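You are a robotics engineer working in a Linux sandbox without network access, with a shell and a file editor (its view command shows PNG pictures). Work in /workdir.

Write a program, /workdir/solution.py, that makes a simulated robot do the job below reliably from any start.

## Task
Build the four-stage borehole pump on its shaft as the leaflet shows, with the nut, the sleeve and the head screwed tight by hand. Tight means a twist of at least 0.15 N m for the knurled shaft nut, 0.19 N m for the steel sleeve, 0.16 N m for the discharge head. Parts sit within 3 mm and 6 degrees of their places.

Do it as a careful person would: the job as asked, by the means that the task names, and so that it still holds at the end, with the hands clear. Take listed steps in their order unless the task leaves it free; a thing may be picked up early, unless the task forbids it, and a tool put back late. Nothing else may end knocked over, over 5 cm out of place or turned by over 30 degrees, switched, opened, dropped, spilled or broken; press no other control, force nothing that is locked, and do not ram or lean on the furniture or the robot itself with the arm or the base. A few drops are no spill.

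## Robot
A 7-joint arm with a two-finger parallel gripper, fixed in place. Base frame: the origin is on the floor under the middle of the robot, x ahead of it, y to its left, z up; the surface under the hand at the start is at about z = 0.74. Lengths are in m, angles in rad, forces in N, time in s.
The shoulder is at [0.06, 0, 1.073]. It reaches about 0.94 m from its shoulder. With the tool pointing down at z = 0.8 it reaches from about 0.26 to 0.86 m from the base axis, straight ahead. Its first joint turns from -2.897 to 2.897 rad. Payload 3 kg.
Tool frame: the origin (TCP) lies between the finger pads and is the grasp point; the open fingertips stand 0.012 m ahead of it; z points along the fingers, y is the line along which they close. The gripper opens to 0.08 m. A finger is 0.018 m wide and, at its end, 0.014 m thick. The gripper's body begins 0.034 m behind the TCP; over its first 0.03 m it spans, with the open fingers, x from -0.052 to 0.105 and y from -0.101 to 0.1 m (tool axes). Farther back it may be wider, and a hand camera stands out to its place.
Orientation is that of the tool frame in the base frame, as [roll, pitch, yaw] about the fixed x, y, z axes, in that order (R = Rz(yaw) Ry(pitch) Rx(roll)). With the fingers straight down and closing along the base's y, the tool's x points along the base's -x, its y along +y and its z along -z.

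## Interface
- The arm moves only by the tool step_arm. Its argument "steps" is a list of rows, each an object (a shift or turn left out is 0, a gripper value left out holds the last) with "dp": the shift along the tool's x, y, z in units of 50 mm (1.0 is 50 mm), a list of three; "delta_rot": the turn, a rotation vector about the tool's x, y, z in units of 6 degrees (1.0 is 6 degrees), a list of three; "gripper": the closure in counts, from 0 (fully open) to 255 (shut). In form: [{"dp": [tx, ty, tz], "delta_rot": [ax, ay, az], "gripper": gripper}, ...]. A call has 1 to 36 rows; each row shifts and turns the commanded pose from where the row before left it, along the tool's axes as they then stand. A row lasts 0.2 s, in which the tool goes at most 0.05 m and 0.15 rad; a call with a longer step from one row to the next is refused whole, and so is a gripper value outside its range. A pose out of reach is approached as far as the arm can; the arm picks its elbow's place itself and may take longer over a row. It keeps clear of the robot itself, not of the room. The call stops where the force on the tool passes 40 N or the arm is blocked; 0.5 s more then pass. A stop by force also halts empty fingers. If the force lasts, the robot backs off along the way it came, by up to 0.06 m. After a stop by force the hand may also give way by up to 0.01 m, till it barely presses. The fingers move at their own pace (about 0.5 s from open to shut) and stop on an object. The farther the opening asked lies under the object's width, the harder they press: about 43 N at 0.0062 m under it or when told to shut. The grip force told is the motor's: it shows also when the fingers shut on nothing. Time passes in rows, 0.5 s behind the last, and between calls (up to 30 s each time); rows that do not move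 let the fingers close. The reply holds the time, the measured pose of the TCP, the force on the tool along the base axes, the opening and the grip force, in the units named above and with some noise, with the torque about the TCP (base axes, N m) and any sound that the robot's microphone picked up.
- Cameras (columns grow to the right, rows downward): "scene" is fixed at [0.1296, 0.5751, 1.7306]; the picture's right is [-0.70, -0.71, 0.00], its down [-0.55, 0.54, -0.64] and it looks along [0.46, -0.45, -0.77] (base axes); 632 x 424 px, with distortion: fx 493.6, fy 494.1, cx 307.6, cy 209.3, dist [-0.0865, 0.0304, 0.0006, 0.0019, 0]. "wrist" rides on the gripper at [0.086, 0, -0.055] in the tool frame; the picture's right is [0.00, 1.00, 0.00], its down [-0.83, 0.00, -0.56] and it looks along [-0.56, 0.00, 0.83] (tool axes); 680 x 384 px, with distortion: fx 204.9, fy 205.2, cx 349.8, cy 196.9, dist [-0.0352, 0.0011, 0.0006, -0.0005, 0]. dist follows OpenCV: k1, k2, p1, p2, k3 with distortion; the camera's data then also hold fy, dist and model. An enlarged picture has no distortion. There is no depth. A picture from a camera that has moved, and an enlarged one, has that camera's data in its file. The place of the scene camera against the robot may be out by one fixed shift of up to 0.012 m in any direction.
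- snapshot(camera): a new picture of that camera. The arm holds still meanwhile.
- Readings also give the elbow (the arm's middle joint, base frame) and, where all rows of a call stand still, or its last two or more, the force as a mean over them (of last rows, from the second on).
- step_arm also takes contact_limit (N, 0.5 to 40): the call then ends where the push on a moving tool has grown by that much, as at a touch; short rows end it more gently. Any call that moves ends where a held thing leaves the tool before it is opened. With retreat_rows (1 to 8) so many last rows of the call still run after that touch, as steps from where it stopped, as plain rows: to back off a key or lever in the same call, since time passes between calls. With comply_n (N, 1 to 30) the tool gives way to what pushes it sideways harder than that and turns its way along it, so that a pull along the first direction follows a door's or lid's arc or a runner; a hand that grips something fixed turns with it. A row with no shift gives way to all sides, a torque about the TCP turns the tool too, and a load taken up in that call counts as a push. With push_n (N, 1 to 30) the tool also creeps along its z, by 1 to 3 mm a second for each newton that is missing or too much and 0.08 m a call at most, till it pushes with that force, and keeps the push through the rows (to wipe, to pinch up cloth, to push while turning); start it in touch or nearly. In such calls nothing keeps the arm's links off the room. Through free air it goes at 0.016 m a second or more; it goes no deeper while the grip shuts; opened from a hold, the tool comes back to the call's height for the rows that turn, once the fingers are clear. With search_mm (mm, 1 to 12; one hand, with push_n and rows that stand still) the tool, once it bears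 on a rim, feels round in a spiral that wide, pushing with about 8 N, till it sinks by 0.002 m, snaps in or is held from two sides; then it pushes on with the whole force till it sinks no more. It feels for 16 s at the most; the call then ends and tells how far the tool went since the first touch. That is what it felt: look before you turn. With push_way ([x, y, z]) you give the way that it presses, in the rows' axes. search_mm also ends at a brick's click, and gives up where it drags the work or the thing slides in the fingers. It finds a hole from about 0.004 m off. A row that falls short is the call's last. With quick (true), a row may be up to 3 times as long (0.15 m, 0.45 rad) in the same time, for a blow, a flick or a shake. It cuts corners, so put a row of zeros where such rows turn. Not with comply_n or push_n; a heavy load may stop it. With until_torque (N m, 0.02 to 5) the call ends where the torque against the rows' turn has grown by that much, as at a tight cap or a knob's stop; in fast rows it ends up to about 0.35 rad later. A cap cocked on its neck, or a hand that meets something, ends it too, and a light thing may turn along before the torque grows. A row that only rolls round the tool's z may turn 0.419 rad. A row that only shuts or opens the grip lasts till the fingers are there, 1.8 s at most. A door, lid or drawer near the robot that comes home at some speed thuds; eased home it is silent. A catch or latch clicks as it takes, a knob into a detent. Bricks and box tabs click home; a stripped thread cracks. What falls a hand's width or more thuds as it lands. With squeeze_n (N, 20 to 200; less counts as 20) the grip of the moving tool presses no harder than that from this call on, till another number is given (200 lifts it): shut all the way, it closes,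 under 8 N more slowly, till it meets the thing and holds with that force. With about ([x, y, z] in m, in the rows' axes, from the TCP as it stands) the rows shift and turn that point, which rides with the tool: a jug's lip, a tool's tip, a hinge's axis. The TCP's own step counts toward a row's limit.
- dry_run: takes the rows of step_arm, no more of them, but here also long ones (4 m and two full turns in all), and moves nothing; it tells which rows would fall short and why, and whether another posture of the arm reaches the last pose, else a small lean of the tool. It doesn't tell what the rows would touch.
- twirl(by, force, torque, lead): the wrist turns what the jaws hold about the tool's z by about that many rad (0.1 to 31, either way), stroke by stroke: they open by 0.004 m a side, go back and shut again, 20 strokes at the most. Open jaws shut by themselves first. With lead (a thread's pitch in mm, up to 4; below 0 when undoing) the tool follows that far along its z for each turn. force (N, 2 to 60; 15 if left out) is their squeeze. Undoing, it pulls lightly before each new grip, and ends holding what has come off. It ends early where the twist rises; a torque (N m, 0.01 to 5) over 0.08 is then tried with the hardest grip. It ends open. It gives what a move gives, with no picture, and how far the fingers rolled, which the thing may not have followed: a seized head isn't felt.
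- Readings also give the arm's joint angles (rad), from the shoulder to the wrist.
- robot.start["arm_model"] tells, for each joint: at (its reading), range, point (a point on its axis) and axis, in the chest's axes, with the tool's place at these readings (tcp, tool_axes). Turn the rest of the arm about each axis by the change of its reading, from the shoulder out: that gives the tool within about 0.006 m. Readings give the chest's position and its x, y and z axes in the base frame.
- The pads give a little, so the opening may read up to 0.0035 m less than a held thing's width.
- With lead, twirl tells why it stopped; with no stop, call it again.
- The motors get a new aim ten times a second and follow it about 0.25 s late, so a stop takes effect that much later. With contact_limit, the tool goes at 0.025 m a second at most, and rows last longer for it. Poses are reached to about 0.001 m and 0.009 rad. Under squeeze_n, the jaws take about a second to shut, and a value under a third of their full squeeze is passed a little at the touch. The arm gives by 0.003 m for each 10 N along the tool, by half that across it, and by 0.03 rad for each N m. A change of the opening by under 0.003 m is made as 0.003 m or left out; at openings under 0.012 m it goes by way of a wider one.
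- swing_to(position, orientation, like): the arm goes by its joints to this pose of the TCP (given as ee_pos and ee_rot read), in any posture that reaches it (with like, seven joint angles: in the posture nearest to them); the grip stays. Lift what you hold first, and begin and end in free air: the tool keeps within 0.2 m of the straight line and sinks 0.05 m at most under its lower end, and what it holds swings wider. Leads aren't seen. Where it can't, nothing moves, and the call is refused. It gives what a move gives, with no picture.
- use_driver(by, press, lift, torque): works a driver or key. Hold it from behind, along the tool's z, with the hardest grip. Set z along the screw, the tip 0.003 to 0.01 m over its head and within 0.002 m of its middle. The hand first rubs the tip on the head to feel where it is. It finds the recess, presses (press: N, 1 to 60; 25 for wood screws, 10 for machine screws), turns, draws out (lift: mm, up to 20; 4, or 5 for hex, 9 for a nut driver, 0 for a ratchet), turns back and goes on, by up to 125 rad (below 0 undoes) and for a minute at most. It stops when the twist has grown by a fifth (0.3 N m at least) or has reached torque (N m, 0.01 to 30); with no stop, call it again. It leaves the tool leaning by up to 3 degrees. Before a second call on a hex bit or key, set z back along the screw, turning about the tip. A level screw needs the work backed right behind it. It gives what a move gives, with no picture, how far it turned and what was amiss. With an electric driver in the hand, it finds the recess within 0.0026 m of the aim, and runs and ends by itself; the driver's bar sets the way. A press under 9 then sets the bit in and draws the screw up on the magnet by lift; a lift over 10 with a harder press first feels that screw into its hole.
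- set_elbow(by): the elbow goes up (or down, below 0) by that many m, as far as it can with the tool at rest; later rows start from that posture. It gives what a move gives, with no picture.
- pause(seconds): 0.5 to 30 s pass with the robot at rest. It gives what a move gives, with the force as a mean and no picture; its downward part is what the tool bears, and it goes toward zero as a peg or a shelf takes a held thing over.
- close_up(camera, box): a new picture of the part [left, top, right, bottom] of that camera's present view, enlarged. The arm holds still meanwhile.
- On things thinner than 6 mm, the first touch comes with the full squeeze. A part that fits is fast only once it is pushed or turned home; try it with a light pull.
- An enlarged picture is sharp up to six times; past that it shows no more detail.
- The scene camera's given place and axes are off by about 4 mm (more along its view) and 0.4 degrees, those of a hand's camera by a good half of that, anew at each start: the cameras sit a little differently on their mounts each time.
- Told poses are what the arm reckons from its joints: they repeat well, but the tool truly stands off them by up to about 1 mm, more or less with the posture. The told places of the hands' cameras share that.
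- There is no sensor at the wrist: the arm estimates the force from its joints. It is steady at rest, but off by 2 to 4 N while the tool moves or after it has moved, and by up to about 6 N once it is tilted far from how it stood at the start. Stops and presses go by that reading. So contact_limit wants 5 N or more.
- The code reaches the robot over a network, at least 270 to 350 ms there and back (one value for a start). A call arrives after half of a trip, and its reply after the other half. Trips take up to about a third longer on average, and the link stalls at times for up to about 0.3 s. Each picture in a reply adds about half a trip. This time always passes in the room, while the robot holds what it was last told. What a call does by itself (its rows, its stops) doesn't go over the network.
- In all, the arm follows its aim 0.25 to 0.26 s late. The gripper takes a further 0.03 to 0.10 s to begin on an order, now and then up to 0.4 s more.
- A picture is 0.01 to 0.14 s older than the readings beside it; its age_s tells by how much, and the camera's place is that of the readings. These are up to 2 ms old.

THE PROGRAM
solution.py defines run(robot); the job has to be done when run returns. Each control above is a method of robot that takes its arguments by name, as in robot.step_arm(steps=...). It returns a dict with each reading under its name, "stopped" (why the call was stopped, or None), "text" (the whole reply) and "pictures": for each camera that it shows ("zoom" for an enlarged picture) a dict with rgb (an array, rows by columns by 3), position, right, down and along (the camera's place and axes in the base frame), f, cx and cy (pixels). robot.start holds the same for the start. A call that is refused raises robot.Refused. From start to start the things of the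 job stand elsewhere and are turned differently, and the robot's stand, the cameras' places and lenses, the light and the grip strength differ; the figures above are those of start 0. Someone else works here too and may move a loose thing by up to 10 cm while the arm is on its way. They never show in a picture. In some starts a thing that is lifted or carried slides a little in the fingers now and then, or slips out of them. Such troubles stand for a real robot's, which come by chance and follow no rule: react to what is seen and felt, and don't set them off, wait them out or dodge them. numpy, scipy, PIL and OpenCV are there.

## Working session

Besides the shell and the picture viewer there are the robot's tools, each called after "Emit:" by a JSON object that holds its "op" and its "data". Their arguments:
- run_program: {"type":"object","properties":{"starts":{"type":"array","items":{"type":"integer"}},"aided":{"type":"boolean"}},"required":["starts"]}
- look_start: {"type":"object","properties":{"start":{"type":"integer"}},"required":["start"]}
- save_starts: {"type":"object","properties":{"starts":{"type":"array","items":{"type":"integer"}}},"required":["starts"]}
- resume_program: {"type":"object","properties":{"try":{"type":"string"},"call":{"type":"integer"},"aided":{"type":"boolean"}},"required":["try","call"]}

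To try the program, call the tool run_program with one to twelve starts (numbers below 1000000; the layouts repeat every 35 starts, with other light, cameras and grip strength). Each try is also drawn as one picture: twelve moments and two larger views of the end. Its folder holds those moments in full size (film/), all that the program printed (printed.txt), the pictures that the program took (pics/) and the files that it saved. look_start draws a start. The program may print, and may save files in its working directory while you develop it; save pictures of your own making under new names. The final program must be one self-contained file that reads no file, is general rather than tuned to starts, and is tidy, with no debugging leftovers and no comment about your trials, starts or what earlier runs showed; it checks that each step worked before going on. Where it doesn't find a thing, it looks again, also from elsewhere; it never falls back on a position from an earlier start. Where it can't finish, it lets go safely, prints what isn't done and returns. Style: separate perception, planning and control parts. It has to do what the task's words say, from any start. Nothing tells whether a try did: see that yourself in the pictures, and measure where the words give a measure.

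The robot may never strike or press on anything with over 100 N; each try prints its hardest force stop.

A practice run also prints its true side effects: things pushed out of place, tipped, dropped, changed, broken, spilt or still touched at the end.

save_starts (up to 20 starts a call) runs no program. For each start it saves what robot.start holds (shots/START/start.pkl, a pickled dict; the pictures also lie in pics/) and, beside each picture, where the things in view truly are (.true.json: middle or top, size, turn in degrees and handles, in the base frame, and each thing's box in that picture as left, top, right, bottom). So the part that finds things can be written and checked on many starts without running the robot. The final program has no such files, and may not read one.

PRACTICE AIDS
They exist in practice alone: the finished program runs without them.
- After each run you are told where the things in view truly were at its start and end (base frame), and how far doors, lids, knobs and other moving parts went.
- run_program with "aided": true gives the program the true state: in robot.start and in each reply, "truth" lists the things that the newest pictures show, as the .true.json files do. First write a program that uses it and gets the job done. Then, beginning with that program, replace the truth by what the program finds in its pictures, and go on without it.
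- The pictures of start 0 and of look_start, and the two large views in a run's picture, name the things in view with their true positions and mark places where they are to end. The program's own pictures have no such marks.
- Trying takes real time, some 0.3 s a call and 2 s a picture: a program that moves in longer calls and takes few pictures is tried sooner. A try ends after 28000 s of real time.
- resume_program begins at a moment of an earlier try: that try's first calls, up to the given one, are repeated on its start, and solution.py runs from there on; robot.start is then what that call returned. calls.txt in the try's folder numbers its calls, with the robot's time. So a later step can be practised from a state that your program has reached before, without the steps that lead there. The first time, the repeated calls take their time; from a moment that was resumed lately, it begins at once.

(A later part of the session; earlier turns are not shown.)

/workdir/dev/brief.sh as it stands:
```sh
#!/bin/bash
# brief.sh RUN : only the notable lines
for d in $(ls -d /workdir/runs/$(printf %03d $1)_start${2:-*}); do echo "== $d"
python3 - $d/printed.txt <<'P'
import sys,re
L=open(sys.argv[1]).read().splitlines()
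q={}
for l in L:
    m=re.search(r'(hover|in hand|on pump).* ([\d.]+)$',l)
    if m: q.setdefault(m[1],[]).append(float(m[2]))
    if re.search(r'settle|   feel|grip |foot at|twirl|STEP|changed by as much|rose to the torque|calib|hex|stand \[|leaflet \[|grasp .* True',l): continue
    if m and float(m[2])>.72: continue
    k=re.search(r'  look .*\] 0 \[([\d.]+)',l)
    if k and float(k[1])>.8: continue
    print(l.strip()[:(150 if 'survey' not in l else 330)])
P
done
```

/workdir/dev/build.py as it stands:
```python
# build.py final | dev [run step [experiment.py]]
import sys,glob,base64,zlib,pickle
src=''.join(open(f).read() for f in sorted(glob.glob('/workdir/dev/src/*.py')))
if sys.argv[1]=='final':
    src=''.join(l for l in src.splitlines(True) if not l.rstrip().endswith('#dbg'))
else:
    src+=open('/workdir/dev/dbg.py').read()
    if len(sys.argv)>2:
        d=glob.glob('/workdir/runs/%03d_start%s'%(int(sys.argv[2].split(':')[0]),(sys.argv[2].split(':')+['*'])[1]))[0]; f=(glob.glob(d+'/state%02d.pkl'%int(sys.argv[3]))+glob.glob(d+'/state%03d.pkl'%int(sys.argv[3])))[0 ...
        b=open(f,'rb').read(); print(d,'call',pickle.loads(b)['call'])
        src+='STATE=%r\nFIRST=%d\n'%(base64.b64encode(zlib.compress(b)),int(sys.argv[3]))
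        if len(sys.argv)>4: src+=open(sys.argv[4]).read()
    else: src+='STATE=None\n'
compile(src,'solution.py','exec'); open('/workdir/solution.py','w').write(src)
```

```bash
cd /workdir; python3 dev/build.py dev; cp -r dev/src dev/src_053
```

```text
(no output)
```

Emit:
{"op": "run_program", "data": {"starts": [105,106,107,108,109,110,111,112,113,114,115,116]}}

```text
start 105: the program ran to its end; ended at 1715 s after 662 calls; force stops 0; side effects: none; picture: runs/053_start105/film.png
truly, at the start (base frame, m): stage impeller middle [0.402, 0.199, 0.751], turned 1.0 degrees; diffuser bowl middle [0.645, -0.311, 0.751], turned 102.0 degrees; stage impeller middle [0.703, 0.239, 0.751], turned -90.0 degrees; diffuser bowl middle [0.811, -0.159, 0.751], turned -10.0 degrees; stage impeller middle [0.553, -0.101, 0.751], turned -120.0 degrees; diffuser bowl middle [0.815, -0.275, 0.751], turned 4.0 degrees; stage impeller middle [0.788, 0.467, 0.751], turned 145.0 degrees; diffuser bowl middle [0.685, -0.169, 0.751], turned 63.0 degrees; shaft bush middle [0.543, 0.178, 0.746], turned 46.0 degrees; valve seat middle [0.501, 0.114, 0.758], turned 88.0 degrees; check valve middle [0.774, 0.327, 0.752], turned 113.0 degrees; knurled shaft nut middle [0.735, 0.165, 0.746], turned -165.0 degrees; steel sleeve middle [0.54, -0.221, 0.768], turned 14.0 degrees; discharge head middle [0.733, -0.046, 0.759], turned 142.0 degrees
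truly, at the end (base frame, m): valve seat middle [0.654, 0.1, 0.899], turned 89.0 degrees; check valve middle [0.655, 0.1, 0.925], turned 105.0 degrees; steel sleeve middle [0.655, 0.1, 0.856], turned -29.0 degrees; discharge head middle [0.655, 0.1, 0.939], turned 171.0 degrees; leaflet middle [0.99, 0.138, 0.873], turned -85.0 degrees
0922 -0.0565  0.4294] 0.23320736686039703 0.96
[657 1683 p135]    feel [ 0.0787 -0.3561 -0.4294] [-1.8  1.5 -0.1]
[658 1684 p135]    settle [ 0.0787 -0.2561 -0.6294] [ 0.2532 -0.0884 -0.0034]
[659 1711 p135]    ! the twist at the wrist rose to the torque asked for None [0.6554 0.1    0.9556] [-2.4 -1.5 -0.6] 0.0643 
[659 1711 p135]    twirl [0.6554 0.1    0.9556] 0.0643 1.745 3
[661 1712 p136]   on pump [ 0.1014  0.24   -0.0547] 0.3531508218780932 0.96
The pump is built.
END [662, 1714.7, 136]

start 106: the program ran to its end; ended at 1263 s after 519 calls; force stops 0; side effects: none; picture: runs/053_start106/film.png
truly, at the start (base frame, m): stage impeller middle [0.431, 0.337, 0.751], turned 95.0 degrees; diffuser bowl middle [0.532, 0.357, 0.751], turned 31.0 degrees; stage impeller middle [0.19, 0.396, 0.751], turned 77.0 degrees; diffuser bowl middle [0.653, 0.322, 0.751], turned -137.0 degrees; stage impeller middle [0.328, 0.602, 0.751], turned 143.0 degrees; diffuser bowl middle [0.333, 0.379, 0.751], turned 134.0 degrees; stage impeller middle [0.259, 0.432, 0.751], turned 111.0 degrees; diffuser bowl middle [0.69, 0.237, 0.751], turned -164.0 degrees; shaft bush middle [0.589, 0.581, 0.746], turned 170.0 degrees; valve seat middle [0.301, 0.809, 0.758], turned 29.0 degrees; check valve middle [0.42, 0.554, 0.752], turned 115.0 degrees; knurled shaft nut middle [0.539, 0.534, 0.746], turned -105.0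 degrees; steel sleeve middle [0.778, 0.343, 0.768], turned 129.0 degrees; discharge head middle [0.603, 0.485, 0.759], turned 64.0 degrees
truly, at the end (base frame, m): valve seat middle [0.462, 0.463, 0.899], turned 2.0 degrees; check valve middle [0.462, 0.463, 0.925], turned 93.0 degrees; steel sleeve middle [0.463, 0.463, 0.856], turned -38.0 degrees; discharge head middle [0.463, 0.463, 0.939], turned 155.0 degrees; leaflet middle [0.656, 0.734, 0.873], turned -47.0 degrees
.1587 -0.0553  0.174 ] 0.5381826760873669 0.97
[514 1235 p112]    feel [-0.0605  0.4182  0.026 ] [-0.2 -0.3 -1.3]
[515 1236 p112]    settle [-0.0605  0.3182  0.026 ] [-0.0858  0.0311 -0.0309]
[516 1259 p112]    ! the twist at the wrist rose to the torque asked for None [0.4636 0.4627 0.9549] [-0.4  0.3 -1.4] 0.0653 
[516 1259 p112]    twirl [0.4636 0.4627 0.9549] 0.0653 0.035 2
[518 1260 p113]   on pump [ 0.024   0.0205 -0.0294] 0.2839313922506959 0.98
The pump is built.
END [519, 1262.6, 113]

start 107: the program ran to its end; ended at 1158 s after 471 calls; force stops 0; side effects: none; picture: runs/053_start107/film.png
truly, at the start (base frame, m): stage impeller middle [0.65, -0.171, 0.751], turned -155.0 degrees; diffuser bowl middle [0.588, -0.407, 0.751], turned -130.0 degrees; stage impeller middle [0.48, 0.219, 0.751], turned 85.0 degrees; diffuser bowl middle [0.421, -0.25, 0.751], turned -109.0 degrees; stage impeller middle [0.669, 0.155, 0.751], turned 80.0 degrees; diffuser bowl middle [0.78, -0.309, 0.751], turned -109.0 degrees; stage impeller middle [0.442, -0.009, 0.751], turned 16.0 degrees; diffuser bowl middle [0.524, -0.163, 0.751], turned 7.0 degrees; shaft bush middle [0.717, 0.079, 0.746], turned 62.0 degrees; valve seat middle [0.579, 0.219, 0.758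], turned -45.0 degrees; check valve middle [0.53, 0.05, 0.752], turned -60.0 degrees; knurled shaft nut middle [0.789, 0.002, 0.746], turned 39.0 degrees; steel sleeve middle [0.555, -0.293, 0.768], turned -154.0 degrees; discharge head middle [0.755, -0.112, 0.759], turned -133.0 degrees
truly, at the end (base frame, m): valve seat middle [0.605, -0.05, 0.899], turned -74.0 degrees; check valve middle [0.606, -0.049, 0.925], turned -72.0 degrees; steel sleeve middle [0.605, -0.05, 0.856], turned -80.0 degrees; discharge head middle [0.605, -0.05, 0.939], turned -129.0 degrees; leaflet middle [0.933, 0.046, 0.873], turned -91.0 degrees
-0.1973  0.3912] 0.359627675039695 0.97
[463 1124 p104]    feel [-0.1734 -0.2504 -0.4912] [ 1.6 -1.7 -1. ]
[467 1128 p104]    settle [-0.0734 -0.1504  0.1088] [-0.1557 -0.0804 -0.0494]
[468 1154 p104]    ! the twist at the wrist rose to the torque asked for None [ 0.605  -0.0504  0.9553] [-0.3 -0.1 -1.5] 0.0644 
[468 1154 p104]    twirl [ 0.605  -0.0504  0.9553] 0.0644 1.204 3
[470 1155 p105]   on pump [-0.0023  0.3349  0.2324] 0.29749520653892675 0.95
The pump is built.
END [471, 1157.6, 105]

start 108: the program ran to its end; ended at 1485 s after 592 calls; force stops 0; side effects: none; picture: runs/053_start108/film.png
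truly, at the start (base frame, m): stage impeller middle [0.62, -0.213, 0.751], turned -87.0 degrees; diffuser bowl middle [0.736, -0.218, 0.751], turned -36.0 degrees; stage impeller middle [0.637, 0.206, 0.751], turned -94.0 degrees; diffuser bowl middle [0.416, -0.124, 0.751], turned -172.0 degrees; stage impeller middle [0.701, 0.19, 0.751], turned -80.0 degrees; diffuser bowl middle [0.593, -0.391, 0.751], turned -41.0 degrees; stage impeller middle [0.501, -0.015, 0.751], turned -68.0 degrees; diffuser bowl middle [0.797, -0.316, 0.751], turned -158.0 degrees; shaft bush middle [0.556, 0.316, 0.746], turned 29.0 degrees; valve seat middle [0.705, 0.089, 0.758], turned 109.0 degrees; check valve middle [0.56, 0.103, 0.752], turned -171.0 degrees; knurled shaft nut middle [0.745, -0.076, 0.746], turned -22.0 degrees; steel sleeve middle [0.44, -0.342, 0.768], turned 35.0 degrees; discharge head middle [0.675, -0.31, 0.759], turned -91.0 degrees
truly, at the end (base frame, m): valve seat middle [0.605, -0.1, 0.899], turned 91.0 degrees; check valve middle [0.606, -0.1, 0.925], turned 172.0 degrees; steel sleeve middle [0.605, -0.1, 0.856], turned -31.0 degrees; discharge head middle [0.605, -0.1, 0.939], turned -70.0 degrees; leaflet middle [0.942, 0.015, 0.873], turned -101.0 degrees
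.1446 -0.2177  0.4276] 0.3869484705339341 0.95
[587 1457 p116]    feel [-0.1297  0.1687 -0.4276] [0.7 0.1 1.6]
[588 1458 p116]    settle [-0.0297 -0.1313 -0.4276] [ 0.0064 -0.0334 -0.0916]
[589 1481 p116]    ! the twist at the wrist rose to the torque asked for None [ 0.6053 -0.1005  0.9548] [ 1.1  1.  -0.8] 0.0653 
[589 1481 p116]    twirl [ 0.6053 -0.1005  0.9548] 0.0653 0.593 3
[591 1483 p117]   on pump [0.016  0.2357 0.3539] 0.5062812106922747 0.96
The pump is built.
END [592, 1485.1, 117]

start 109: the program ran to its end; ended at 1303 s after 572 calls; force stops 0; side effects: none; picture: runs/053_start109/film.png
truly, at the start (base frame, m): stage impeller middle [0.425, 0.587, 0.751], turned 34.0 degrees; diffuser bowl middle [0.369, 0.341, 0.751], turned -123.0 degrees; stage impeller middle [0.296, 0.503, 0.751], turned -104.0 degrees; diffuser bowl middle [0.451, 0.199, 0.751], turned 112.0 degrees; stage impeller middle [0.171, 0.587, 0.751], turned -47.0 degrees; diffuser bowl middle [0.574, 0.132, 0.751], turned 136.0 degrees; stage impeller middle [0.24, 0.684, 0.751], turned -169.0 degrees; diffuser bowl middle [0.627, 0.212, 0.751], turned 141.0 degrees; shaft bush middle [0.66, 0.386, 0.746], turned -57.0 degrees; valve seat middle [0.361, 0.639, 0.758], turned 174.0 degrees; check valve middle [0.547, 0.61, 0.752], turned 6.0 degrees; knurled shaft nut middle [0.466, 0.545, 0.746], turned 30.0 degrees; steel sleeve middle [0.808, 0.339, 0.768], turned -177.0 degrees; discharge head middle [0.623, 0.477, 0.759], turned 152.0 degrees
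truly, at the end (base frame, m): valve seat middle [0.498, 0.427, 0.899], turned 159.0 degrees; check valve middle [0.499, 0.427, 0.925], turned 2.0 degrees; steel sleeve middle [0.499, 0.428, 0.856], turned 166.0 degrees; discharge head middle [0.499, 0.428, 0.939], turned 164.0 degrees; leaflet middle [0.705, 0.725, 0.873], turned -42.0 degrees
p [-0.0421 -0.0264  1.1413] 0.3745688524574669 0.93
[566 1273 p127]    feel [0.0433 0.3292 0.1587] [-2.1 -2.2  0.1]
[568 1275 p127]    settle [0.0433 0.4292 0.4587] [-0.0403 -0.1705 -0.0746]
[569 1298 p127]    ! the twist at the wrist rose to the torque asked for None [0.4988 0.4271 0.956 ] [-1.6 -1.  -0.3] 0.0638 
[569 1298 p127]    twirl [0.4988 0.4271 0.956 ] 0.0638 1.466 3
[571 1300 p128]   on pump [-0.2411  0.0207  0.5702] 0.09708585802658093 0.96
The pump is built.
END [572, 1302.6, 128]

start 110: the program ran to its end; ended at 1627 s after 650 calls; force stops 0; side effects: none; picture: runs/053_start110/film.png
truly, at the start (base frame, m): stage impeller middle [0.699, 0.527, 0.751], turned -135.0 degrees; diffuser bowl middle [0.567, 0.216, 0.751], turned 52.0 degrees; stage impeller middle [0.369, 0.209, 0.751], turned -171.0 degrees; diffuser bowl middle [0.648, 0.161, 0.751], turned 91.0 degrees; stage impeller middle [0.488, 0.258, 0.751], turned -87.0 degrees; diffuser bowl middle [0.768, 0.249, 0.751], turned -156.0 degrees; stage impeller middle [0.328, 0.419, 0.751], turned 180.0 degrees; diffuser bowl middle [0.539, 0.456, 0.751], turned 51.0 degrees; shaft bush middle [0.504, 0.383, 0.746], turned 156.0 degrees; valve seat middle [0.47, 0.496, 0.758], turned 159.0 degrees; check valve middle [0.811, 0.183, 0.752], turned 106.0 degrees; knurled shaft nut middle [0.626, 0.445, 0.746], turned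 114.0 degrees; steel sleeve middle [0.801, 0.023, 0.768], turned 6.0 degrees; discharge head middle [0.696, 0.385, 0.759], turned -143.0 degrees
truly, at the end (base frame, m): valve seat middle [0.605, 0.322, 0.899], turned 153.0 degrees; check valve middle [0.605, 0.322, 0.925], turned 120.0 degrees; steel sleeve middle [0.605, 0.322, 0.856], turned 1.0 degrees; discharge head middle [0.605, 0.322, 0.939], turned -114.0 degrees; leaflet middle [0.9, 0.531, 0.873], turned -43.0 degrees
 [ 0.0253 -0.1252  0.6844] 0.4124533083401036 0.97
[642 1594 p138]    feel [0.3999 0.5677 0.8156] [-0.3  0.7 -0.6]
[646 1599 p138]    settle [-0.0001  0.0677 -0.0844] [ 0.044   0.1111 -0.0969]
[647 1623 p138]    ! the twist at the wrist rose to the torque asked for None [0.6048 0.321  0.9547] [ 1.   0.2 -1. ] 0.0647 
[647 1623 p138]    twirl [0.6048 0.321  0.9547] 0.0647 1.03 3
[649 1624 p139]   on pump [-0.1899  0.1255  0.4001] 0.3686676238315762 0.94
The pump is built.
END [650, 1626.6, 139]

start 111: the program ran to its end; ended at 1099 s after 457 calls; force stops 0; side effects: none; picture: runs/053_start111/film.png
truly, at the start (base frame, m): stage impeller middle [0.647, -0.387, 0.751], turned 170.0 degrees; diffuser bowl middle [0.104, -0.786, 0.751], turned 121.0 degrees; stage impeller middle [0.569, -0.237, 0.751], turned 97.0 degrees; diffuser bowl middle [0.102, -0.375, 0.751], turned 8.0 degrees; stage impeller middle [0.16, -0.459, 0.751], turned 60.0 degrees; diffuser bowl middle [0.233, -0.393, 0.751], turned -132.0 degrees; stage impeller middle [0.491, -0.289, 0.751], turned 87.0 degrees; diffuser bowl middle [0.35, -0.686, 0.751], turned -132.0 degrees; shaft bush middle [0.381, -0.352, 0.746], turned 55.0 degrees; valve seat middle [0.234, -0.281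, 0.758], turned -36.0 degrees; check valve middle [0.267, -0.619, 0.752], turned -120.0 degrees; knurled shaft nut middle [0.519, -0.486, 0.746], turned 159.0 degrees; steel sleeve middle [0.175, -0.683, 0.768], turned -180.0 degrees; discharge head middle [0.424, -0.629, 0.759], turned 118.0 degrees
truly, at the end (base frame, m): valve seat middle [0.357, -0.498, 0.899], turned -42.0 degrees; check valve middle [0.357, -0.498, 0.925], turned -105.0 degrees; steel sleeve middle [0.357, -0.499, 0.856], turned -151.0 degrees; discharge head middle [0.357, -0.499, 0.939], turned 135.0 degrees; leaflet middle [0.576, -0.719, 0.873], turned -134.0 degrees
[-0.1992 -0.102   0.0978] 0.3527056361734728 0.98
[452 1082 p91]    feel [ 0.3827 -0.9833  0.5022] [0.9 0.5 0.9]
[453 1083 p91]    settle [-0.0173  0.3167  0.6022] [ 0.2473 -0.1485  0.3329]
[454 1095 p91]    ! the twist at the wrist rose to the torque asked for None [ 0.3576 -0.4981  0.9554] [ 1.6 -0.2  0. ] 0.0654 
[454 1095 p91]    twirl [ 0.3576 -0.4981  0.9554] 0.0654 0.017 2
[456 1097 p92]   on pump [-0.4995 -0.1362  0.2048] 0.3092936518896405 0.96
The pump is built.
END [457, 1099.1, 92]

start 112: the program ran to its end; ended at 1526 s after 623 calls; force stops 1, the hardest at 40 N; side effects: none; picture: runs/053_start112/film.png
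truly, at the start (base frame, m): stage impeller middle [0.663, 0.242, 0.751], turned 95.0 degrees; diffuser bowl middle [0.478, -0.102, 0.751], turned -74.0 degrees; stage impeller middle [0.469, -0.024, 0.751], turned -43.0 degrees; diffuser bowl middle [0.664, -0.239, 0.751], turned 124.0 degrees; stage impeller middle [0.658, 0.063, 0.751], turned 115.0 degrees; diffuser bowl middle [0.542, -0.223, 0.751], turned 16.0 degrees; stage impeller middle [0.405, -0.162, 0.751], turned -170.0 degrees; diffuser bowl middle [0.529, -0.31, 0.751], turned 138.0 degrees; shaft bush middle [0.511, 0.212, 0.746], turned -150.0 degrees; valve seat middle [0.585, 0.142, 0.758], turned -164.0 degrees; check valve middle [0.714, 0.129, 0.752], turned 123.0 degrees; knurled shaft nut middle [0.726, -0.062, 0.746], turned 47.0 degrees; steel sleeve middle [0.794, -0.429, 0.768], turned -51.0 degrees; discharge head middle [0.776, -0.15, 0.759], turned -102.0 degrees
truly, at the end (base frame, m): valve seat middle [0.605, -0.1, 0.899], turned 167.0 degrees; check valve middle [0.605, -0.1, 0.925], turned 102.0 degrees; steel sleeve middle [0.605, -0.1, 0.856], turned 126.0 degrees; discharge head middle [0.605, -0.1, 0.939], turned -100.0 degrees; leaflet middle [0.965, -0.108, 0.873], turned -101.0 degrees
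 -0.2121  0.4247] 0.3771387983420078 0.95
[615 1495 p123]    feel [ 0.0181 -0.7204 -0.4247] [ 2.1 -0.7  0.5]
[619 1499 p123]    settle [ 0.2181  0.4796 -0.3247] [-0.1515  0.1804 -0.0539]
[620 1522 p123]    ! the twist at the wrist rose to the torque asked for None [ 0.6053 -0.0992  0.9549] [ 1.3 -0.8  1.6] 0.0651 
[620 1522 p123]    twirl [ 0.6053 -0.0992  0.9549] 0.0651 1.03 3
[622 1524 p124]   on pump [-0.0666  0.1506  0.3207] 0.4970207317650152 0.95
The pump is built.
END [623, 1526.1, 124]

start 113: the program ran to its end; ended at 1078 s after 442 calls; force stops 0; side effects: none; picture: runs/053_start113/film.png
truly, at the start (base frame, m): stage impeller middle [0.483, 0.087, 0.751], turned 91.0 degrees; diffuser bowl middle [0.664, -0.349, 0.751], turned -153.0 degrees; stage impeller middle [0.616, 0.289, 0.751], turned 13.0 degrees; diffuser bowl middle [0.467, -0.227, 0.751], turned 46.0 degrees; stage impeller middle [0.44, 0.218, 0.751], turned 160.0 degrees; diffuser bowl middle [0.591, -0.252, 0.751], turned 169.0 degrees; stage impeller middle [0.52, 0.161, 0.751], turned 16.0 degrees; diffuser bowl middle [0.728, -0.192, 0.751], turned 169.0 degrees; shaft bush middle [0.798, 0.092, 0.746], turned -179.0 degrees; valve seat middle [0.375, 0.092, 0.758], turned -55.0 degrees; check valve middle [0.539, 0.078, 0.752], turned -4.0 degrees; knurled shaft nut middle [0.65, 0.106, 0.746], turned -86.0 degrees; steel sleeve middle [0.6, -0.142, 0.768], turned -175.0 degrees; discharge head middle [0.768, -0.083, 0.759], turned -79.0 degrees
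truly, at the end (base frame, m): valve seat middle [0.605, -0.001, 0.899], turned -74.0 degrees; check valve middle [0.606, 0.0, 0.925], turned -14.0 degrees; steel sleeve middle [0.605, 0.0, 0.856], turned -70.0 degrees; discharge head middle [0.605, 0.0, 0.939], turned -70.0 degrees; leaflet middle [0.958, -0.072, 0.873], turned -92.0 degrees
ump [-0.0391 -0.1197  0.5553] 0.27308659344237585 0.95
[436 1048 p86]    feel [ 0.3977  0.6043 -0.2553] [ 0.5 -1.1 -1. ]
[438 1050 p86]    settle [ 0.1977 -0.2957  0.0447] [-0.0315 -0.2335  0.169 ]
[439 1074 p86]    ! the twist at the wrist rose to the torque asked for None [0.6049 0.0001 0.9554] [-0.3 -0.9 -2.6] 0.0652 
[439 1074 p86]    twirl [0.6049 0.0001 0.9554] 0.0652 1.012 3
[441 1076 p87]   on pump [0.0409 0.0571 0.3154] 0.29548675648926426 0.98
The pump is built.
END [442, 1078.0, 87]

start 114: the program ran to its end; ended at 1658 s after 639 calls; force stops 0; side effects: none; picture: runs/053_start114/film.png
truly, at the start (base frame, m): stage impeller middle [0.528, 0.165, 0.751], turned -7.0 degrees; diffuser bowl middle [0.629, 0.221, 0.751], turned 1.0 degrees; stage impeller middle [0.374, 0.417, 0.751], turned -4.0 degrees; diffuser bowl middle [0.865, 0.18, 0.751], turned 11.0 degrees; stage impeller middle [0.57, 0.098, 0.751], turned -125.0 degrees; diffuser bowl middle [0.777, 0.277, 0.751], turned -148.0 degrees; stage impeller middle [0.459, 0.328, 0.751], turned -46.0 degrees; diffuser bowl middle [0.926, 0.067, 0.751], turned 126.0 degrees; shaft bush middle [0.729, 0.457, 0.746], turned 84.0 degrees; valve seat middle [0.499, 0.433, 0.758], turned 77.0 degrees; check valve middle [0.623, 0.533, 0.752], turned 68.0 degrees; knurled shaft nut middle [0.639, 0.463, 0.746], turned -141.0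 degrees; steel sleeve middle [0.702, 0.053, 0.768], turned -6.0 degrees; discharge head middle [0.744, 0.359, 0.759], turned -38.0 degrees
truly, at the end (base frame, m): valve seat middle [0.604, 0.322, 0.899], turned 63.0 degrees; check valve middle [0.604, 0.322, 0.925], turned 51.0 degrees; steel sleeve middle [0.605, 0.322, 0.856], turned 17.0 degrees; discharge head middle [0.605, 0.322, 0.939], turned -25.0 degrees; leaflet middle [0.783, 0.596, 0.873], turned -44.0 degrees
 [-0.0786  0.1318  0.3721] 0.36570739944080416 0.93
[634 1629 p127]    feel [0.5656 0.5234 0.1279] [1.4 1.5 0.6]
[635 1630 p127]    settle [-0.2344 -0.1766 -0.3721] [ 0.3177  0.2612 -0.0668]
[636 1654 p127]    ! the twist at the wrist rose to the torque asked for None [0.6048 0.3218 0.9552] [ 2.7  0.4 -1. ] 0.0646 
[636 1654 p127]    twirl [0.6048 0.3218 0.9552] 0.0646 1.484 3
[638 1655 p128]   on pump [-0.1676  0.092   0.0886] 0.22792714935137015 0.97
The pump is built.
END [639, 1657.8, 128]

start 115: the program ran to its end; ended at 1156 s after 463 calls; force stops 0; side effects: none; picture: runs/053_start115/film.png
truly, at the start (base frame, m): stage impeller middle [0.218, 0.708, 0.751], turned -46.0 degrees; diffuser bowl middle [0.513, 0.633, 0.751], turned 47.0 degrees; stage impeller middle [0.329, 0.507, 0.751], turned 83.0 degrees; diffuser bowl middle [0.6, 0.335, 0.751], turned -175.0 degrees; stage impeller middle [0.256, 0.424, 0.751], turned -121.0 degrees; diffuser bowl middle [0.652, 0.398, 0.751], turned 44.0 degrees; stage impeller middle [0.369, 0.652, 0.751], turned 155.0 degrees; diffuser bowl middle [0.343, 0.256, 0.751], turned -15.0 degrees; shaft bush middle [0.452, 0.679, 0.746], turned -40.0 degrees; valve seat middle [0.138, 0.632, 0.758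], turned 138.0 degrees; check valve middle [0.429, 0.567, 0.752], turned -112.0 degrees; knurled shaft nut middle [0.511, 0.538, 0.746], turned -52.0 degrees; steel sleeve middle [0.798, 0.374, 0.768], turned 171.0 degrees; discharge head middle [0.612, 0.532, 0.759], turned 132.0 degrees
truly, at the end (base frame, m): valve seat middle [0.463, 0.463, 0.899], turned 104.0 degrees; check valve middle [0.463, 0.463, 0.925], turned -125.0 degrees; steel sleeve middle [0.463, 0.463, 0.856], turned -20.0 degrees; discharge head middle [0.463, 0.463, 0.939], turned 145.0 degrees; leaflet middle [0.592, 0.805, 0.873], turned -49.0 degrees
 pump [0.3429 0.0913 0.7866] 0.3818008613566306 0.97
[458 1126 p93]    feel [-0.395   0.0429  0.1134] [ 0.6 -1.1  2.2]
[459 1127 p93]    settle [-0.395  -0.0571  0.2134] [ 0.086  -0.0305 -0.1415]
[460 1152 p93]    ! the twist at the wrist rose to the torque asked for None [0.462  0.4637 0.9552] [ 1.2 -0.9  1. ] 0.0645 
[460 1152 p93]    twirl [0.462  0.4637 0.9552] 0.0645 1.03 3
[462 1154 p94]   on pump [ 0.2605 -0.0805  0.4279] 0.16706826378570389 0.98
The pump is built.
END [463, 1156.2, 94]

start 116: the program ran to its end; ended at 550 s after 288 calls; force stops 0; side effects: none; picture: runs/053_start116/film.png
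truly, at the start (base frame, m): stage impeller middle [0.289, 0.616, 0.751], turned -32.0 degrees; diffuser bowl middle [0.614, 0.302, 0.751], turned -56.0 degrees; stage impeller middle [0.448, 0.633, 0.751], turned -44.0 degrees; diffuser bowl middle [0.51, 0.247, 0.751], turned -124.0 degrees; stage impeller middle [0.81, 0.472, 0.751], turned 79.0 degrees; diffuser bowl middle [0.853, 0.387, 0.751], turned -7.0 degrees; stage impeller middle [0.493, 0.34, 0.751], turned 84.0 degrees; diffuser bowl middle [0.773, 0.317, 0.751], turned 50.0 degrees; shaft bush middle [0.345, 0.338, 0.746], turned -62.0 degrees; valve seat middle [0.365, 0.545, 0.758], turned -49.0 degrees; check valve middle [0.415, 0.735, 0.752], turned -157.0 degrees; knurled shaft nut middle [0.613, 0.558, 0.746], turned -3.0 degrees; steel sleeve middle [0.71, 0.176, 0.768], turned -30.0 degrees; discharge head middle [0.64, 0.416, 0.759], turned 137.0 degrees
truly, at the end (base frame, m): stage impeller middle [0.534, 0.463, 0.871], turned -45.0 degrees; diffuser bowl middle [0.533, 0.463, 0.804], turned -27.0 degrees; diffuser bowl middle [0.534, 0.462, 0.826], turned -108.0 degrees; diffuser bowl middle [0.896, 0.456, 0.751], turned -7.0 degrees; diffuser bowl middle [0.533, 0.462, 0.848], turned 74.0 degrees; shaft bush middle [0.345, 0.338, 0.746], turned -62.0 degrees; valve seat middle [0.365, 0.545, 0.758], turned -49.0 degrees; check valve middle [0.415, 0.735, 0.752], turned -157.0 degrees; knurled shaft nut middle [0.268, 0.451, 0.746], turned 17.0 degrees; steel sleeve middle [0.71, 0.176, 0.768], turned -30.0 degrees; discharge head middle [0.64, 0.416, 0.759], turned 137.0 degrees
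tep_arm", steps=rows[first:first + ROWS_PER_CALL], **options))
               ~~~~~~~~~^^^^^^^^^^^^^^^^^^^^^^^^^^^^^^^^^^^^^^^^^^^^^^^^^^^^^^^^^^^^^^^^
  File "solution.py", line 1349, in _ask
    return getattr(self.robot, control)(**arguments)
           ~~~~~~~~~~~~~~~~~~~~~~~~~~~~^^^^^^^^^^^^^
  File "solution.py", line 2086, in f
    if GUARD[1] > 4 + GUARD[0]: raise RuntimeError("guard")
                                ^^^^^^^^^^^^^^^^^^^^^^^^^^^
RuntimeError: guard

END [289, 549.3, 80]
```

```bash
cd /workdir; dev/brief.sh 53 116 | cut -c1-260 | tail -40; for s in 105 106 107 108 109 110 111 112 113 114 115; do echo == $s; grep -E "^Step|   ! " runs/053_start$s/printed.txt | grep -v "twist at the wrist\|changed by as much" | cut -c1-170; done
```

```text
force: [0.1, -1.0, -0
[143 275 p39]   set down [ 0.4526  0.4898  0.7694  0.3103 -0.5298  0.5298] 0
[147 284 p40]   in hand [ 0.0571 -0.9497  0.3046] [ 0.0345 -0.3559  0.3878] 0.7
[154 300 p40]    swung [ 0.43 -0.16  0.03  2.23  0.    1.07 -0.54]
[179 338 p44]   on pump [-0.1441  0.0811  0.9203] 0.06015510219266271 0.72
[233 430 p53]   grasp [ 0.45  0.88  0.76  0.06 -0.7   3.23] False 0.068 3.3
[236 441 p54]   hover [4.42 5.1 ] 0.05
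Step 8: the diffuser bowl is no longer where it was.
[239 450 p55]   look diffuser bowl [0.8598 0.3998 0.751 ] [ 7.55 13.21] 180 [0.08, 0.08, 0.12, 0.06]
[252 476 p62] survey [('valve', 0.412, 0.732), ('seat', 0.366, 0.549), ('nut', 0.265, 0.45), ('bush', 0.344, 0.337), ('sleeve', 0.709, 0.177), ('head', 0.639, 0.412), ('bowl', 0.896, 0.457)]
[264 499 p68] survey [('bowl', 0.896, 0.457), ('valve', 0.414, 0.73), ('seat', 0.365, 0.557), ('nut', 0.266, 0.45), ('bush', 0.344, 0.339), ('sleeve', 0.713, 0.175), ('head', 0.638, 0.414)]
[276 525 p74] survey [('bowl', 0.896, 0.457), ('sleeve', 0.713, 0.175), ('nut', 0.268, 0.449), ('bush', 0.345, 0.338), ('seat', 0.364, 0.545), ('valve', 0.414, 0.73), ('head', 0.644, 0.414)]
[288 549 p80] survey [('bowl', 0.896, 0.457), ('valve', 0.414, 0.73), ('head', 0.637, 0.415), ('seat', 0.365, 0.547), ('nut', 0.265, 0.451), ('bush', 0.344, 0.338), ('sleeve', 0.708, 0.178)]
Step 8: no diffuser bowl was found.
[1] += 1; return _survey(self, *a, **k)
~~~~~~~^^^^^^^^^^^^^^^
File "solution.py", line 1647, in survey
self.look_from(tool_pose(away + turn + shift, radius, 1.06))
~~~~~~~~~~~~~~^^^^^^^^^^^^^^^^^^^^^^^^^^^^^^^^^^^^^^^^^^^^^^
File "solution.py", line 1586, in look_from
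self.go(viewpoint, opening=0.08)
~~~~~~~^^^^^^^^^^^^^^^^^^^^^^^^^
File "solution.py", line 1578, in go
arm.move(way[-1], pace, opening, via=way[1:-1])
~~~~~~~~^^^^^^^^^^^^^^^^^^^^^^^^^^^^^^^^^^^^^^^
File "solution.py", line 1393, in move
self._follow(goal, pace, opening, via)
~~~~~~~~~~~~^^^^^^^^^^^^^^^^^^^^^^^^^^
File "solution.py", line 1383, in _follow
self._read(self._ask("step_arm", steps=rows[first:first + ROWS_PER_CALL], **options))
~~~~~~~~~^^^^^^^^^^^^^^^^^^^^^^^^^^^^^^^^^^^^^^^^^^^^^^^^^^^^^^^^^^^^^^^^
File "solution.py", line 1349, in _ask
return getattr(self.robot, control)(**arguments)
~~~~~~~~~~~~~~~~~~~~~~~~~~~~^^^^^^^^^^^^^
File "solution.py", line 2086, in f
if GUARD[1] > 4 + GUARD[0]: raise RuntimeError("guard")
^^^^^^^^^^^^^^^^^^^^^^^^^^^
RuntimeError: guard

END [289, 549.3, 80]
== 105
[205 394 p50]    ! stopped in row 5: the held thing left the tool; the commanded pose is  None [0.5699 0.25   0.8318] [-0.2  0.3  0.3] 0.0 
Step 7: the stage impeller slipped in the fingers.
[335 767 p78]    ! it turns too hard, or the strokes slip, at about 0.25 N m None [0.6552 0.0994 0.9083] [-0.9 -0.6 -1.5] 0.0339 
Step 13: no thread is found; the steel sleeve has to be turned over.
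[564 1400 p118]    !  thud [0.4672 0.2379 1.0803] [-1.1 -0.9  0.2] 0.08 
== 106
Step 1: the fingers missed the stage impeller.
[342 796 p78]    ! stopped in row 7: the held thing left the tool; the commanded pose is  thud [0.419  0.5512 0.8939] [-0.8 -1.2 -1.3] 0.0 
Step 12: the check valve slipped in the fingers.
== 107
[41 82 p20]    ! stopped in row 4: the held thing left the tool; the commanded pose is  None [ 0.6378 -0.1277  0.9027] [ 1.2 -0.7 -3. ] 0.0007 
Step 1: the stage impeller slipped in the fingers.
[312 707 p73]    ! stopped in row 5: the held thing left the tool; the commanded pose is  None [0.5778 0.2184 0.8442] [ 1.9 -1.4 -1.7] 0.0295 
Step 11: the valve seat slipped in the fingers.
== 108
Step 13: no thread is found; the steel sleeve has to be turned over.
== 109
[123 223 p36]    ! stopped in row 5: the held thing left the tool; the commanded pose is  None [0.2411 0.6848 0.8323] [ 0.3 -1.9 -1.3] 0.0 
Step 5: the stage impeller slipped in the fingers.
[156 284 p46]    ! stopped in row 5: the held thing left the tool; the commanded pose is  None [0.1714 0.5867 0.8328] [-0.1 -0.7 -2. ] 0.0 
Step 5: the stage impeller slipped in the fingers.
[213 388 p60]    ! stopped in row 4: the held thing left the tool; the commanded pose is  None [0.6062 0.2674 0.8326] [-1.2 -2.8 -0.2] 0.0254 
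Step 6: the diffuser bowl slipped in the fingers.
[390 834 p93]    ! stopped in row 10: the held thing left the tool; the commanded pose is thud [0.4606 0.5092 0.9302] [-0.1 -1.9 -0.8] 0.0173 
Step 11: the valve seat slipped in the fingers.
== 110
[80 153 p28]    ! stopped in row 10: the held thing left the tool; the commanded pose is None [0.4726 0.5709 0.8333] [ 0.7 -0.1 -0.5] 0.0 
Step 3: the stage impeller slipped in the fingers.
Step 5: the stage impeller is no longer where it was.
[374 803 p87]    ! stopped in row 4: the held thing left the tool; the commanded pose is  None [0.6261 0.0377 0.9353] [ 0.4 -0.1 -0.1] 0.0 
Step 13: the steel sleeve slipped in the fingers.
Step 13: no thread is found; the steel sleeve has to be turned over.
== 111
[262 582 p59]    ! it turns too hard, or the strokes slip, at about 0.21 N m None [ 0.3569 -0.4988  0.9109] [1.  0.3 0.1] 0.0341 
== 112
Step 9: the shaft bush is no longer where it was.
Step 13: no thread is found; the steel sleeve has to be turned over.
[450 1058 p94]    ! it has come off its thread and is still held None [ 0.6051 -0.0991  0.9299] [ 1.1 -0.7 -3.4] 0.0561 
[532 1215 p110]    ! stopped in row 1: the force on the tool passed its limit at 40 N (the  None [ 0.5389 -0.2455  0.7677] [ 2.2  0.4 -0.1] 0.0552 
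== 113
== 114
Step 6: the diffuser bowl is no longer where it was.
Step 13: no thread is found; the steel sleeve has to be turned over.
== 115
```

```bash
cd /workdir; awk '/^\[5[3-9][0-9] /' runs/053_start105/printed.txt | cut -c1-170 | head -48
```

```text
[532 1336 p112]   on pump [ 0.12  0.98 -5.22] 1.026607419754999 0.0
[534 1338 p113]   on pump [-0.13  0.34 -1.79] 0.2614823811342811 0.33
[536 1343 p113]    feel [ 0.0787  0.0439 -0.4   ] [-2.3 -1.3  0.1]
[537 1345 p113]    probe 0.0336 0.0336 0.1
[540 1348 p114]   on pump [ 0.319   0.9181 -0.3845] 0.2564013803921703 0.78
[542 1350 p115]   on pump [1.0968 0.7453 0.449 ] 0.13318864664277016 0.98
[545 1357 p116]   look steel sleeve [0.4657 0.2393 0.8105] [ 0.1049 -0.4807] 0 [0.85, 0.85]
[546 1357 p116]   grasp [ 0.53  0.47  0.85 -1.48 -0.07  1.62] False 0.074 8.7
[549 1367 p117]   hover [ 1.11 -1.53] 0.88
[550 1370 p117]    feel [ 0.1642 -0.0023 -0.1   ] [ 3.6 -0.1 -0.3]
[551 1372 p117]    grip first 0.0554 22.3
[552 1374 p117]    grip 0.0554 21.9
[553 1374 p117]   set down [0.45 0.47 0.77 0.07 0.01 1.65] 90
[557 1382 p118]   in hand [ 0.73 -0.81  2.74] [ 0.0037 -1.0583  0.    ] 0.84
[558 1386 p118]    ! stopped in row 4: the force on the tool changed by as much as was aske None [0.4843 0.2066 0.77  ] [-0.2  0.7 -3.3] 0.0554 
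[558 1386 p118]    feel [0.45 0.01 3.28] [-0.2  0.7 -3.3]
[564 1400 p118]    !  thud [0.4672 0.2379 1.0803] [-1.1 -0.9  0.2] 0.08 
[564 1400 p118]    swung [ 0.52 -0.23  0.    2.3   0.    1.08 -1.66]
[566 1402 p119]   look steel sleeve [0.4753 0.2232 0.8105] [  9.11 -15.63] 0 [0.21, 0.27, 0.2]
[569 1408 p121]   look steel sleeve [0.4286 0.2874 0.768 ] [0.9895 0.4903] 90 [0.69, 0.27, 0.69]
[570 1408 p121]   grasp [ 0.78  0.47  0.77 -0.    0.    1.4 ] False 0.074 3.6
[573 1416 p122]   hover [2.58 1.71] 0.74
[574 1419 p122]    feel [-0.3089 -0.3849  0.    ] [-1.2  0.8 -1.2]
[575 1421 p122]    grip first 0.0557 21.3
[576 1422 p122]    grip 0.0557 21.5
[577 1422 p122]   set down [ 0.59  0.49  0.87  1.36 -0.78  1.05] 0
[581 1432 p123]   in hand [-28.1   -0.78  66.54] [  0.07 -26.38  -0.02] 0.63
[582 1432 p123]   set down [ 0.6115  0.5115  0.8577  0.9733 -0.5283  1.0735] 0
[586 1439 p124]   in hand [ 0.1174  0.5839 -0.0052] [-0.03 -1.41  0.  ] 0.7
[587 1442 p124]    ! stopped in row 3: the force on the tool changed by as much as was aske None [0.4789 0.2944 0.8711] [-1.5 -0.5 -3. ] 0.0554 
[587 1442 p124]    feel [ 0.11  0.74 14.35] [-1.5 -0.5 -3. ]
[592 1450 p125]   look steel sleeve [0.4773 0.315  0.8105] [-0.09  6.59] 0 [0.89, 0.88]
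[593 1450 p125]   grasp [ 0.6466  0.5229  0.876   0.     -0.      1.1412] True 0.074 0.0
[595 1453 p126]   hover [-0.1512  0.2998] 0.9
[596 1457 p126]    feel [-0.0706  0.1887 -0.8   ] [-2.2 -0.2 -0.5]
[597 1459 p126]    grip first 0.0563 21.9
[598 1460 p126]    grip 0.0563 22.5
```

```bash
cd /workdir; for s in 105 106 107 108 109 110 111 112 113 114 115; do echo $s $(grep -A1 "grip first" runs/053_start$s/printed.txt | grep -v "^--" | awk '{print $NF}' | tr '\n' ' ') "|" $(grep "  grip 0" runs/053_start$s/printed.txt | head -3 | awk '{print $NF}'| tr '\n' ' '); done
```

```text
105 21.6 21.6 21.7 21.4 21.9 22.0 22.3 21.9 21.3 21.5 21.9 22.5 | 22.1 22.0 21.8
106 29.5 30.5 29.5 31.0 | 21.6 29.9 30.1
107 25.0 41.4 25.1 42.5 | 26.8 26.4 25.5
108 31.9 32.2 32.3 32.6 31.9 32.2 31.7 32.4 32.0 32.7 31.8 31.7 | 31.5 31.7 31.7
109 27.9 34.8 28.2 27.9 | 29.3 27.6 30.2
110 31.9 31.8 32.0 31.9 31.9 32.6 32.6 31.7 32.2 32.1 32.0 31.7 32.5 31.3 | 31.6 31.7 32.1
111 23.5 23.6 23.1 23.5 | 23.0 23.2 23.4
112 25.1 41.9 25.1 41.9 25.7 41.7 25.2 41.9 25.4 41.5 29.2 42.1 25.2 41.7 | 27.6 25.0 27.6
113 26.8 26.4 27.0 26.9 | 27.1 26.9 27.3
114 29.8 29.6 29.2 37.0 29.5 36.6 29.3 36.6 29.7 29.5 29.2 36.7 | 25.1 29.7 25.6
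115 26.0 44.1 26.5 45.1 | 28.9 26.1 29.3
```

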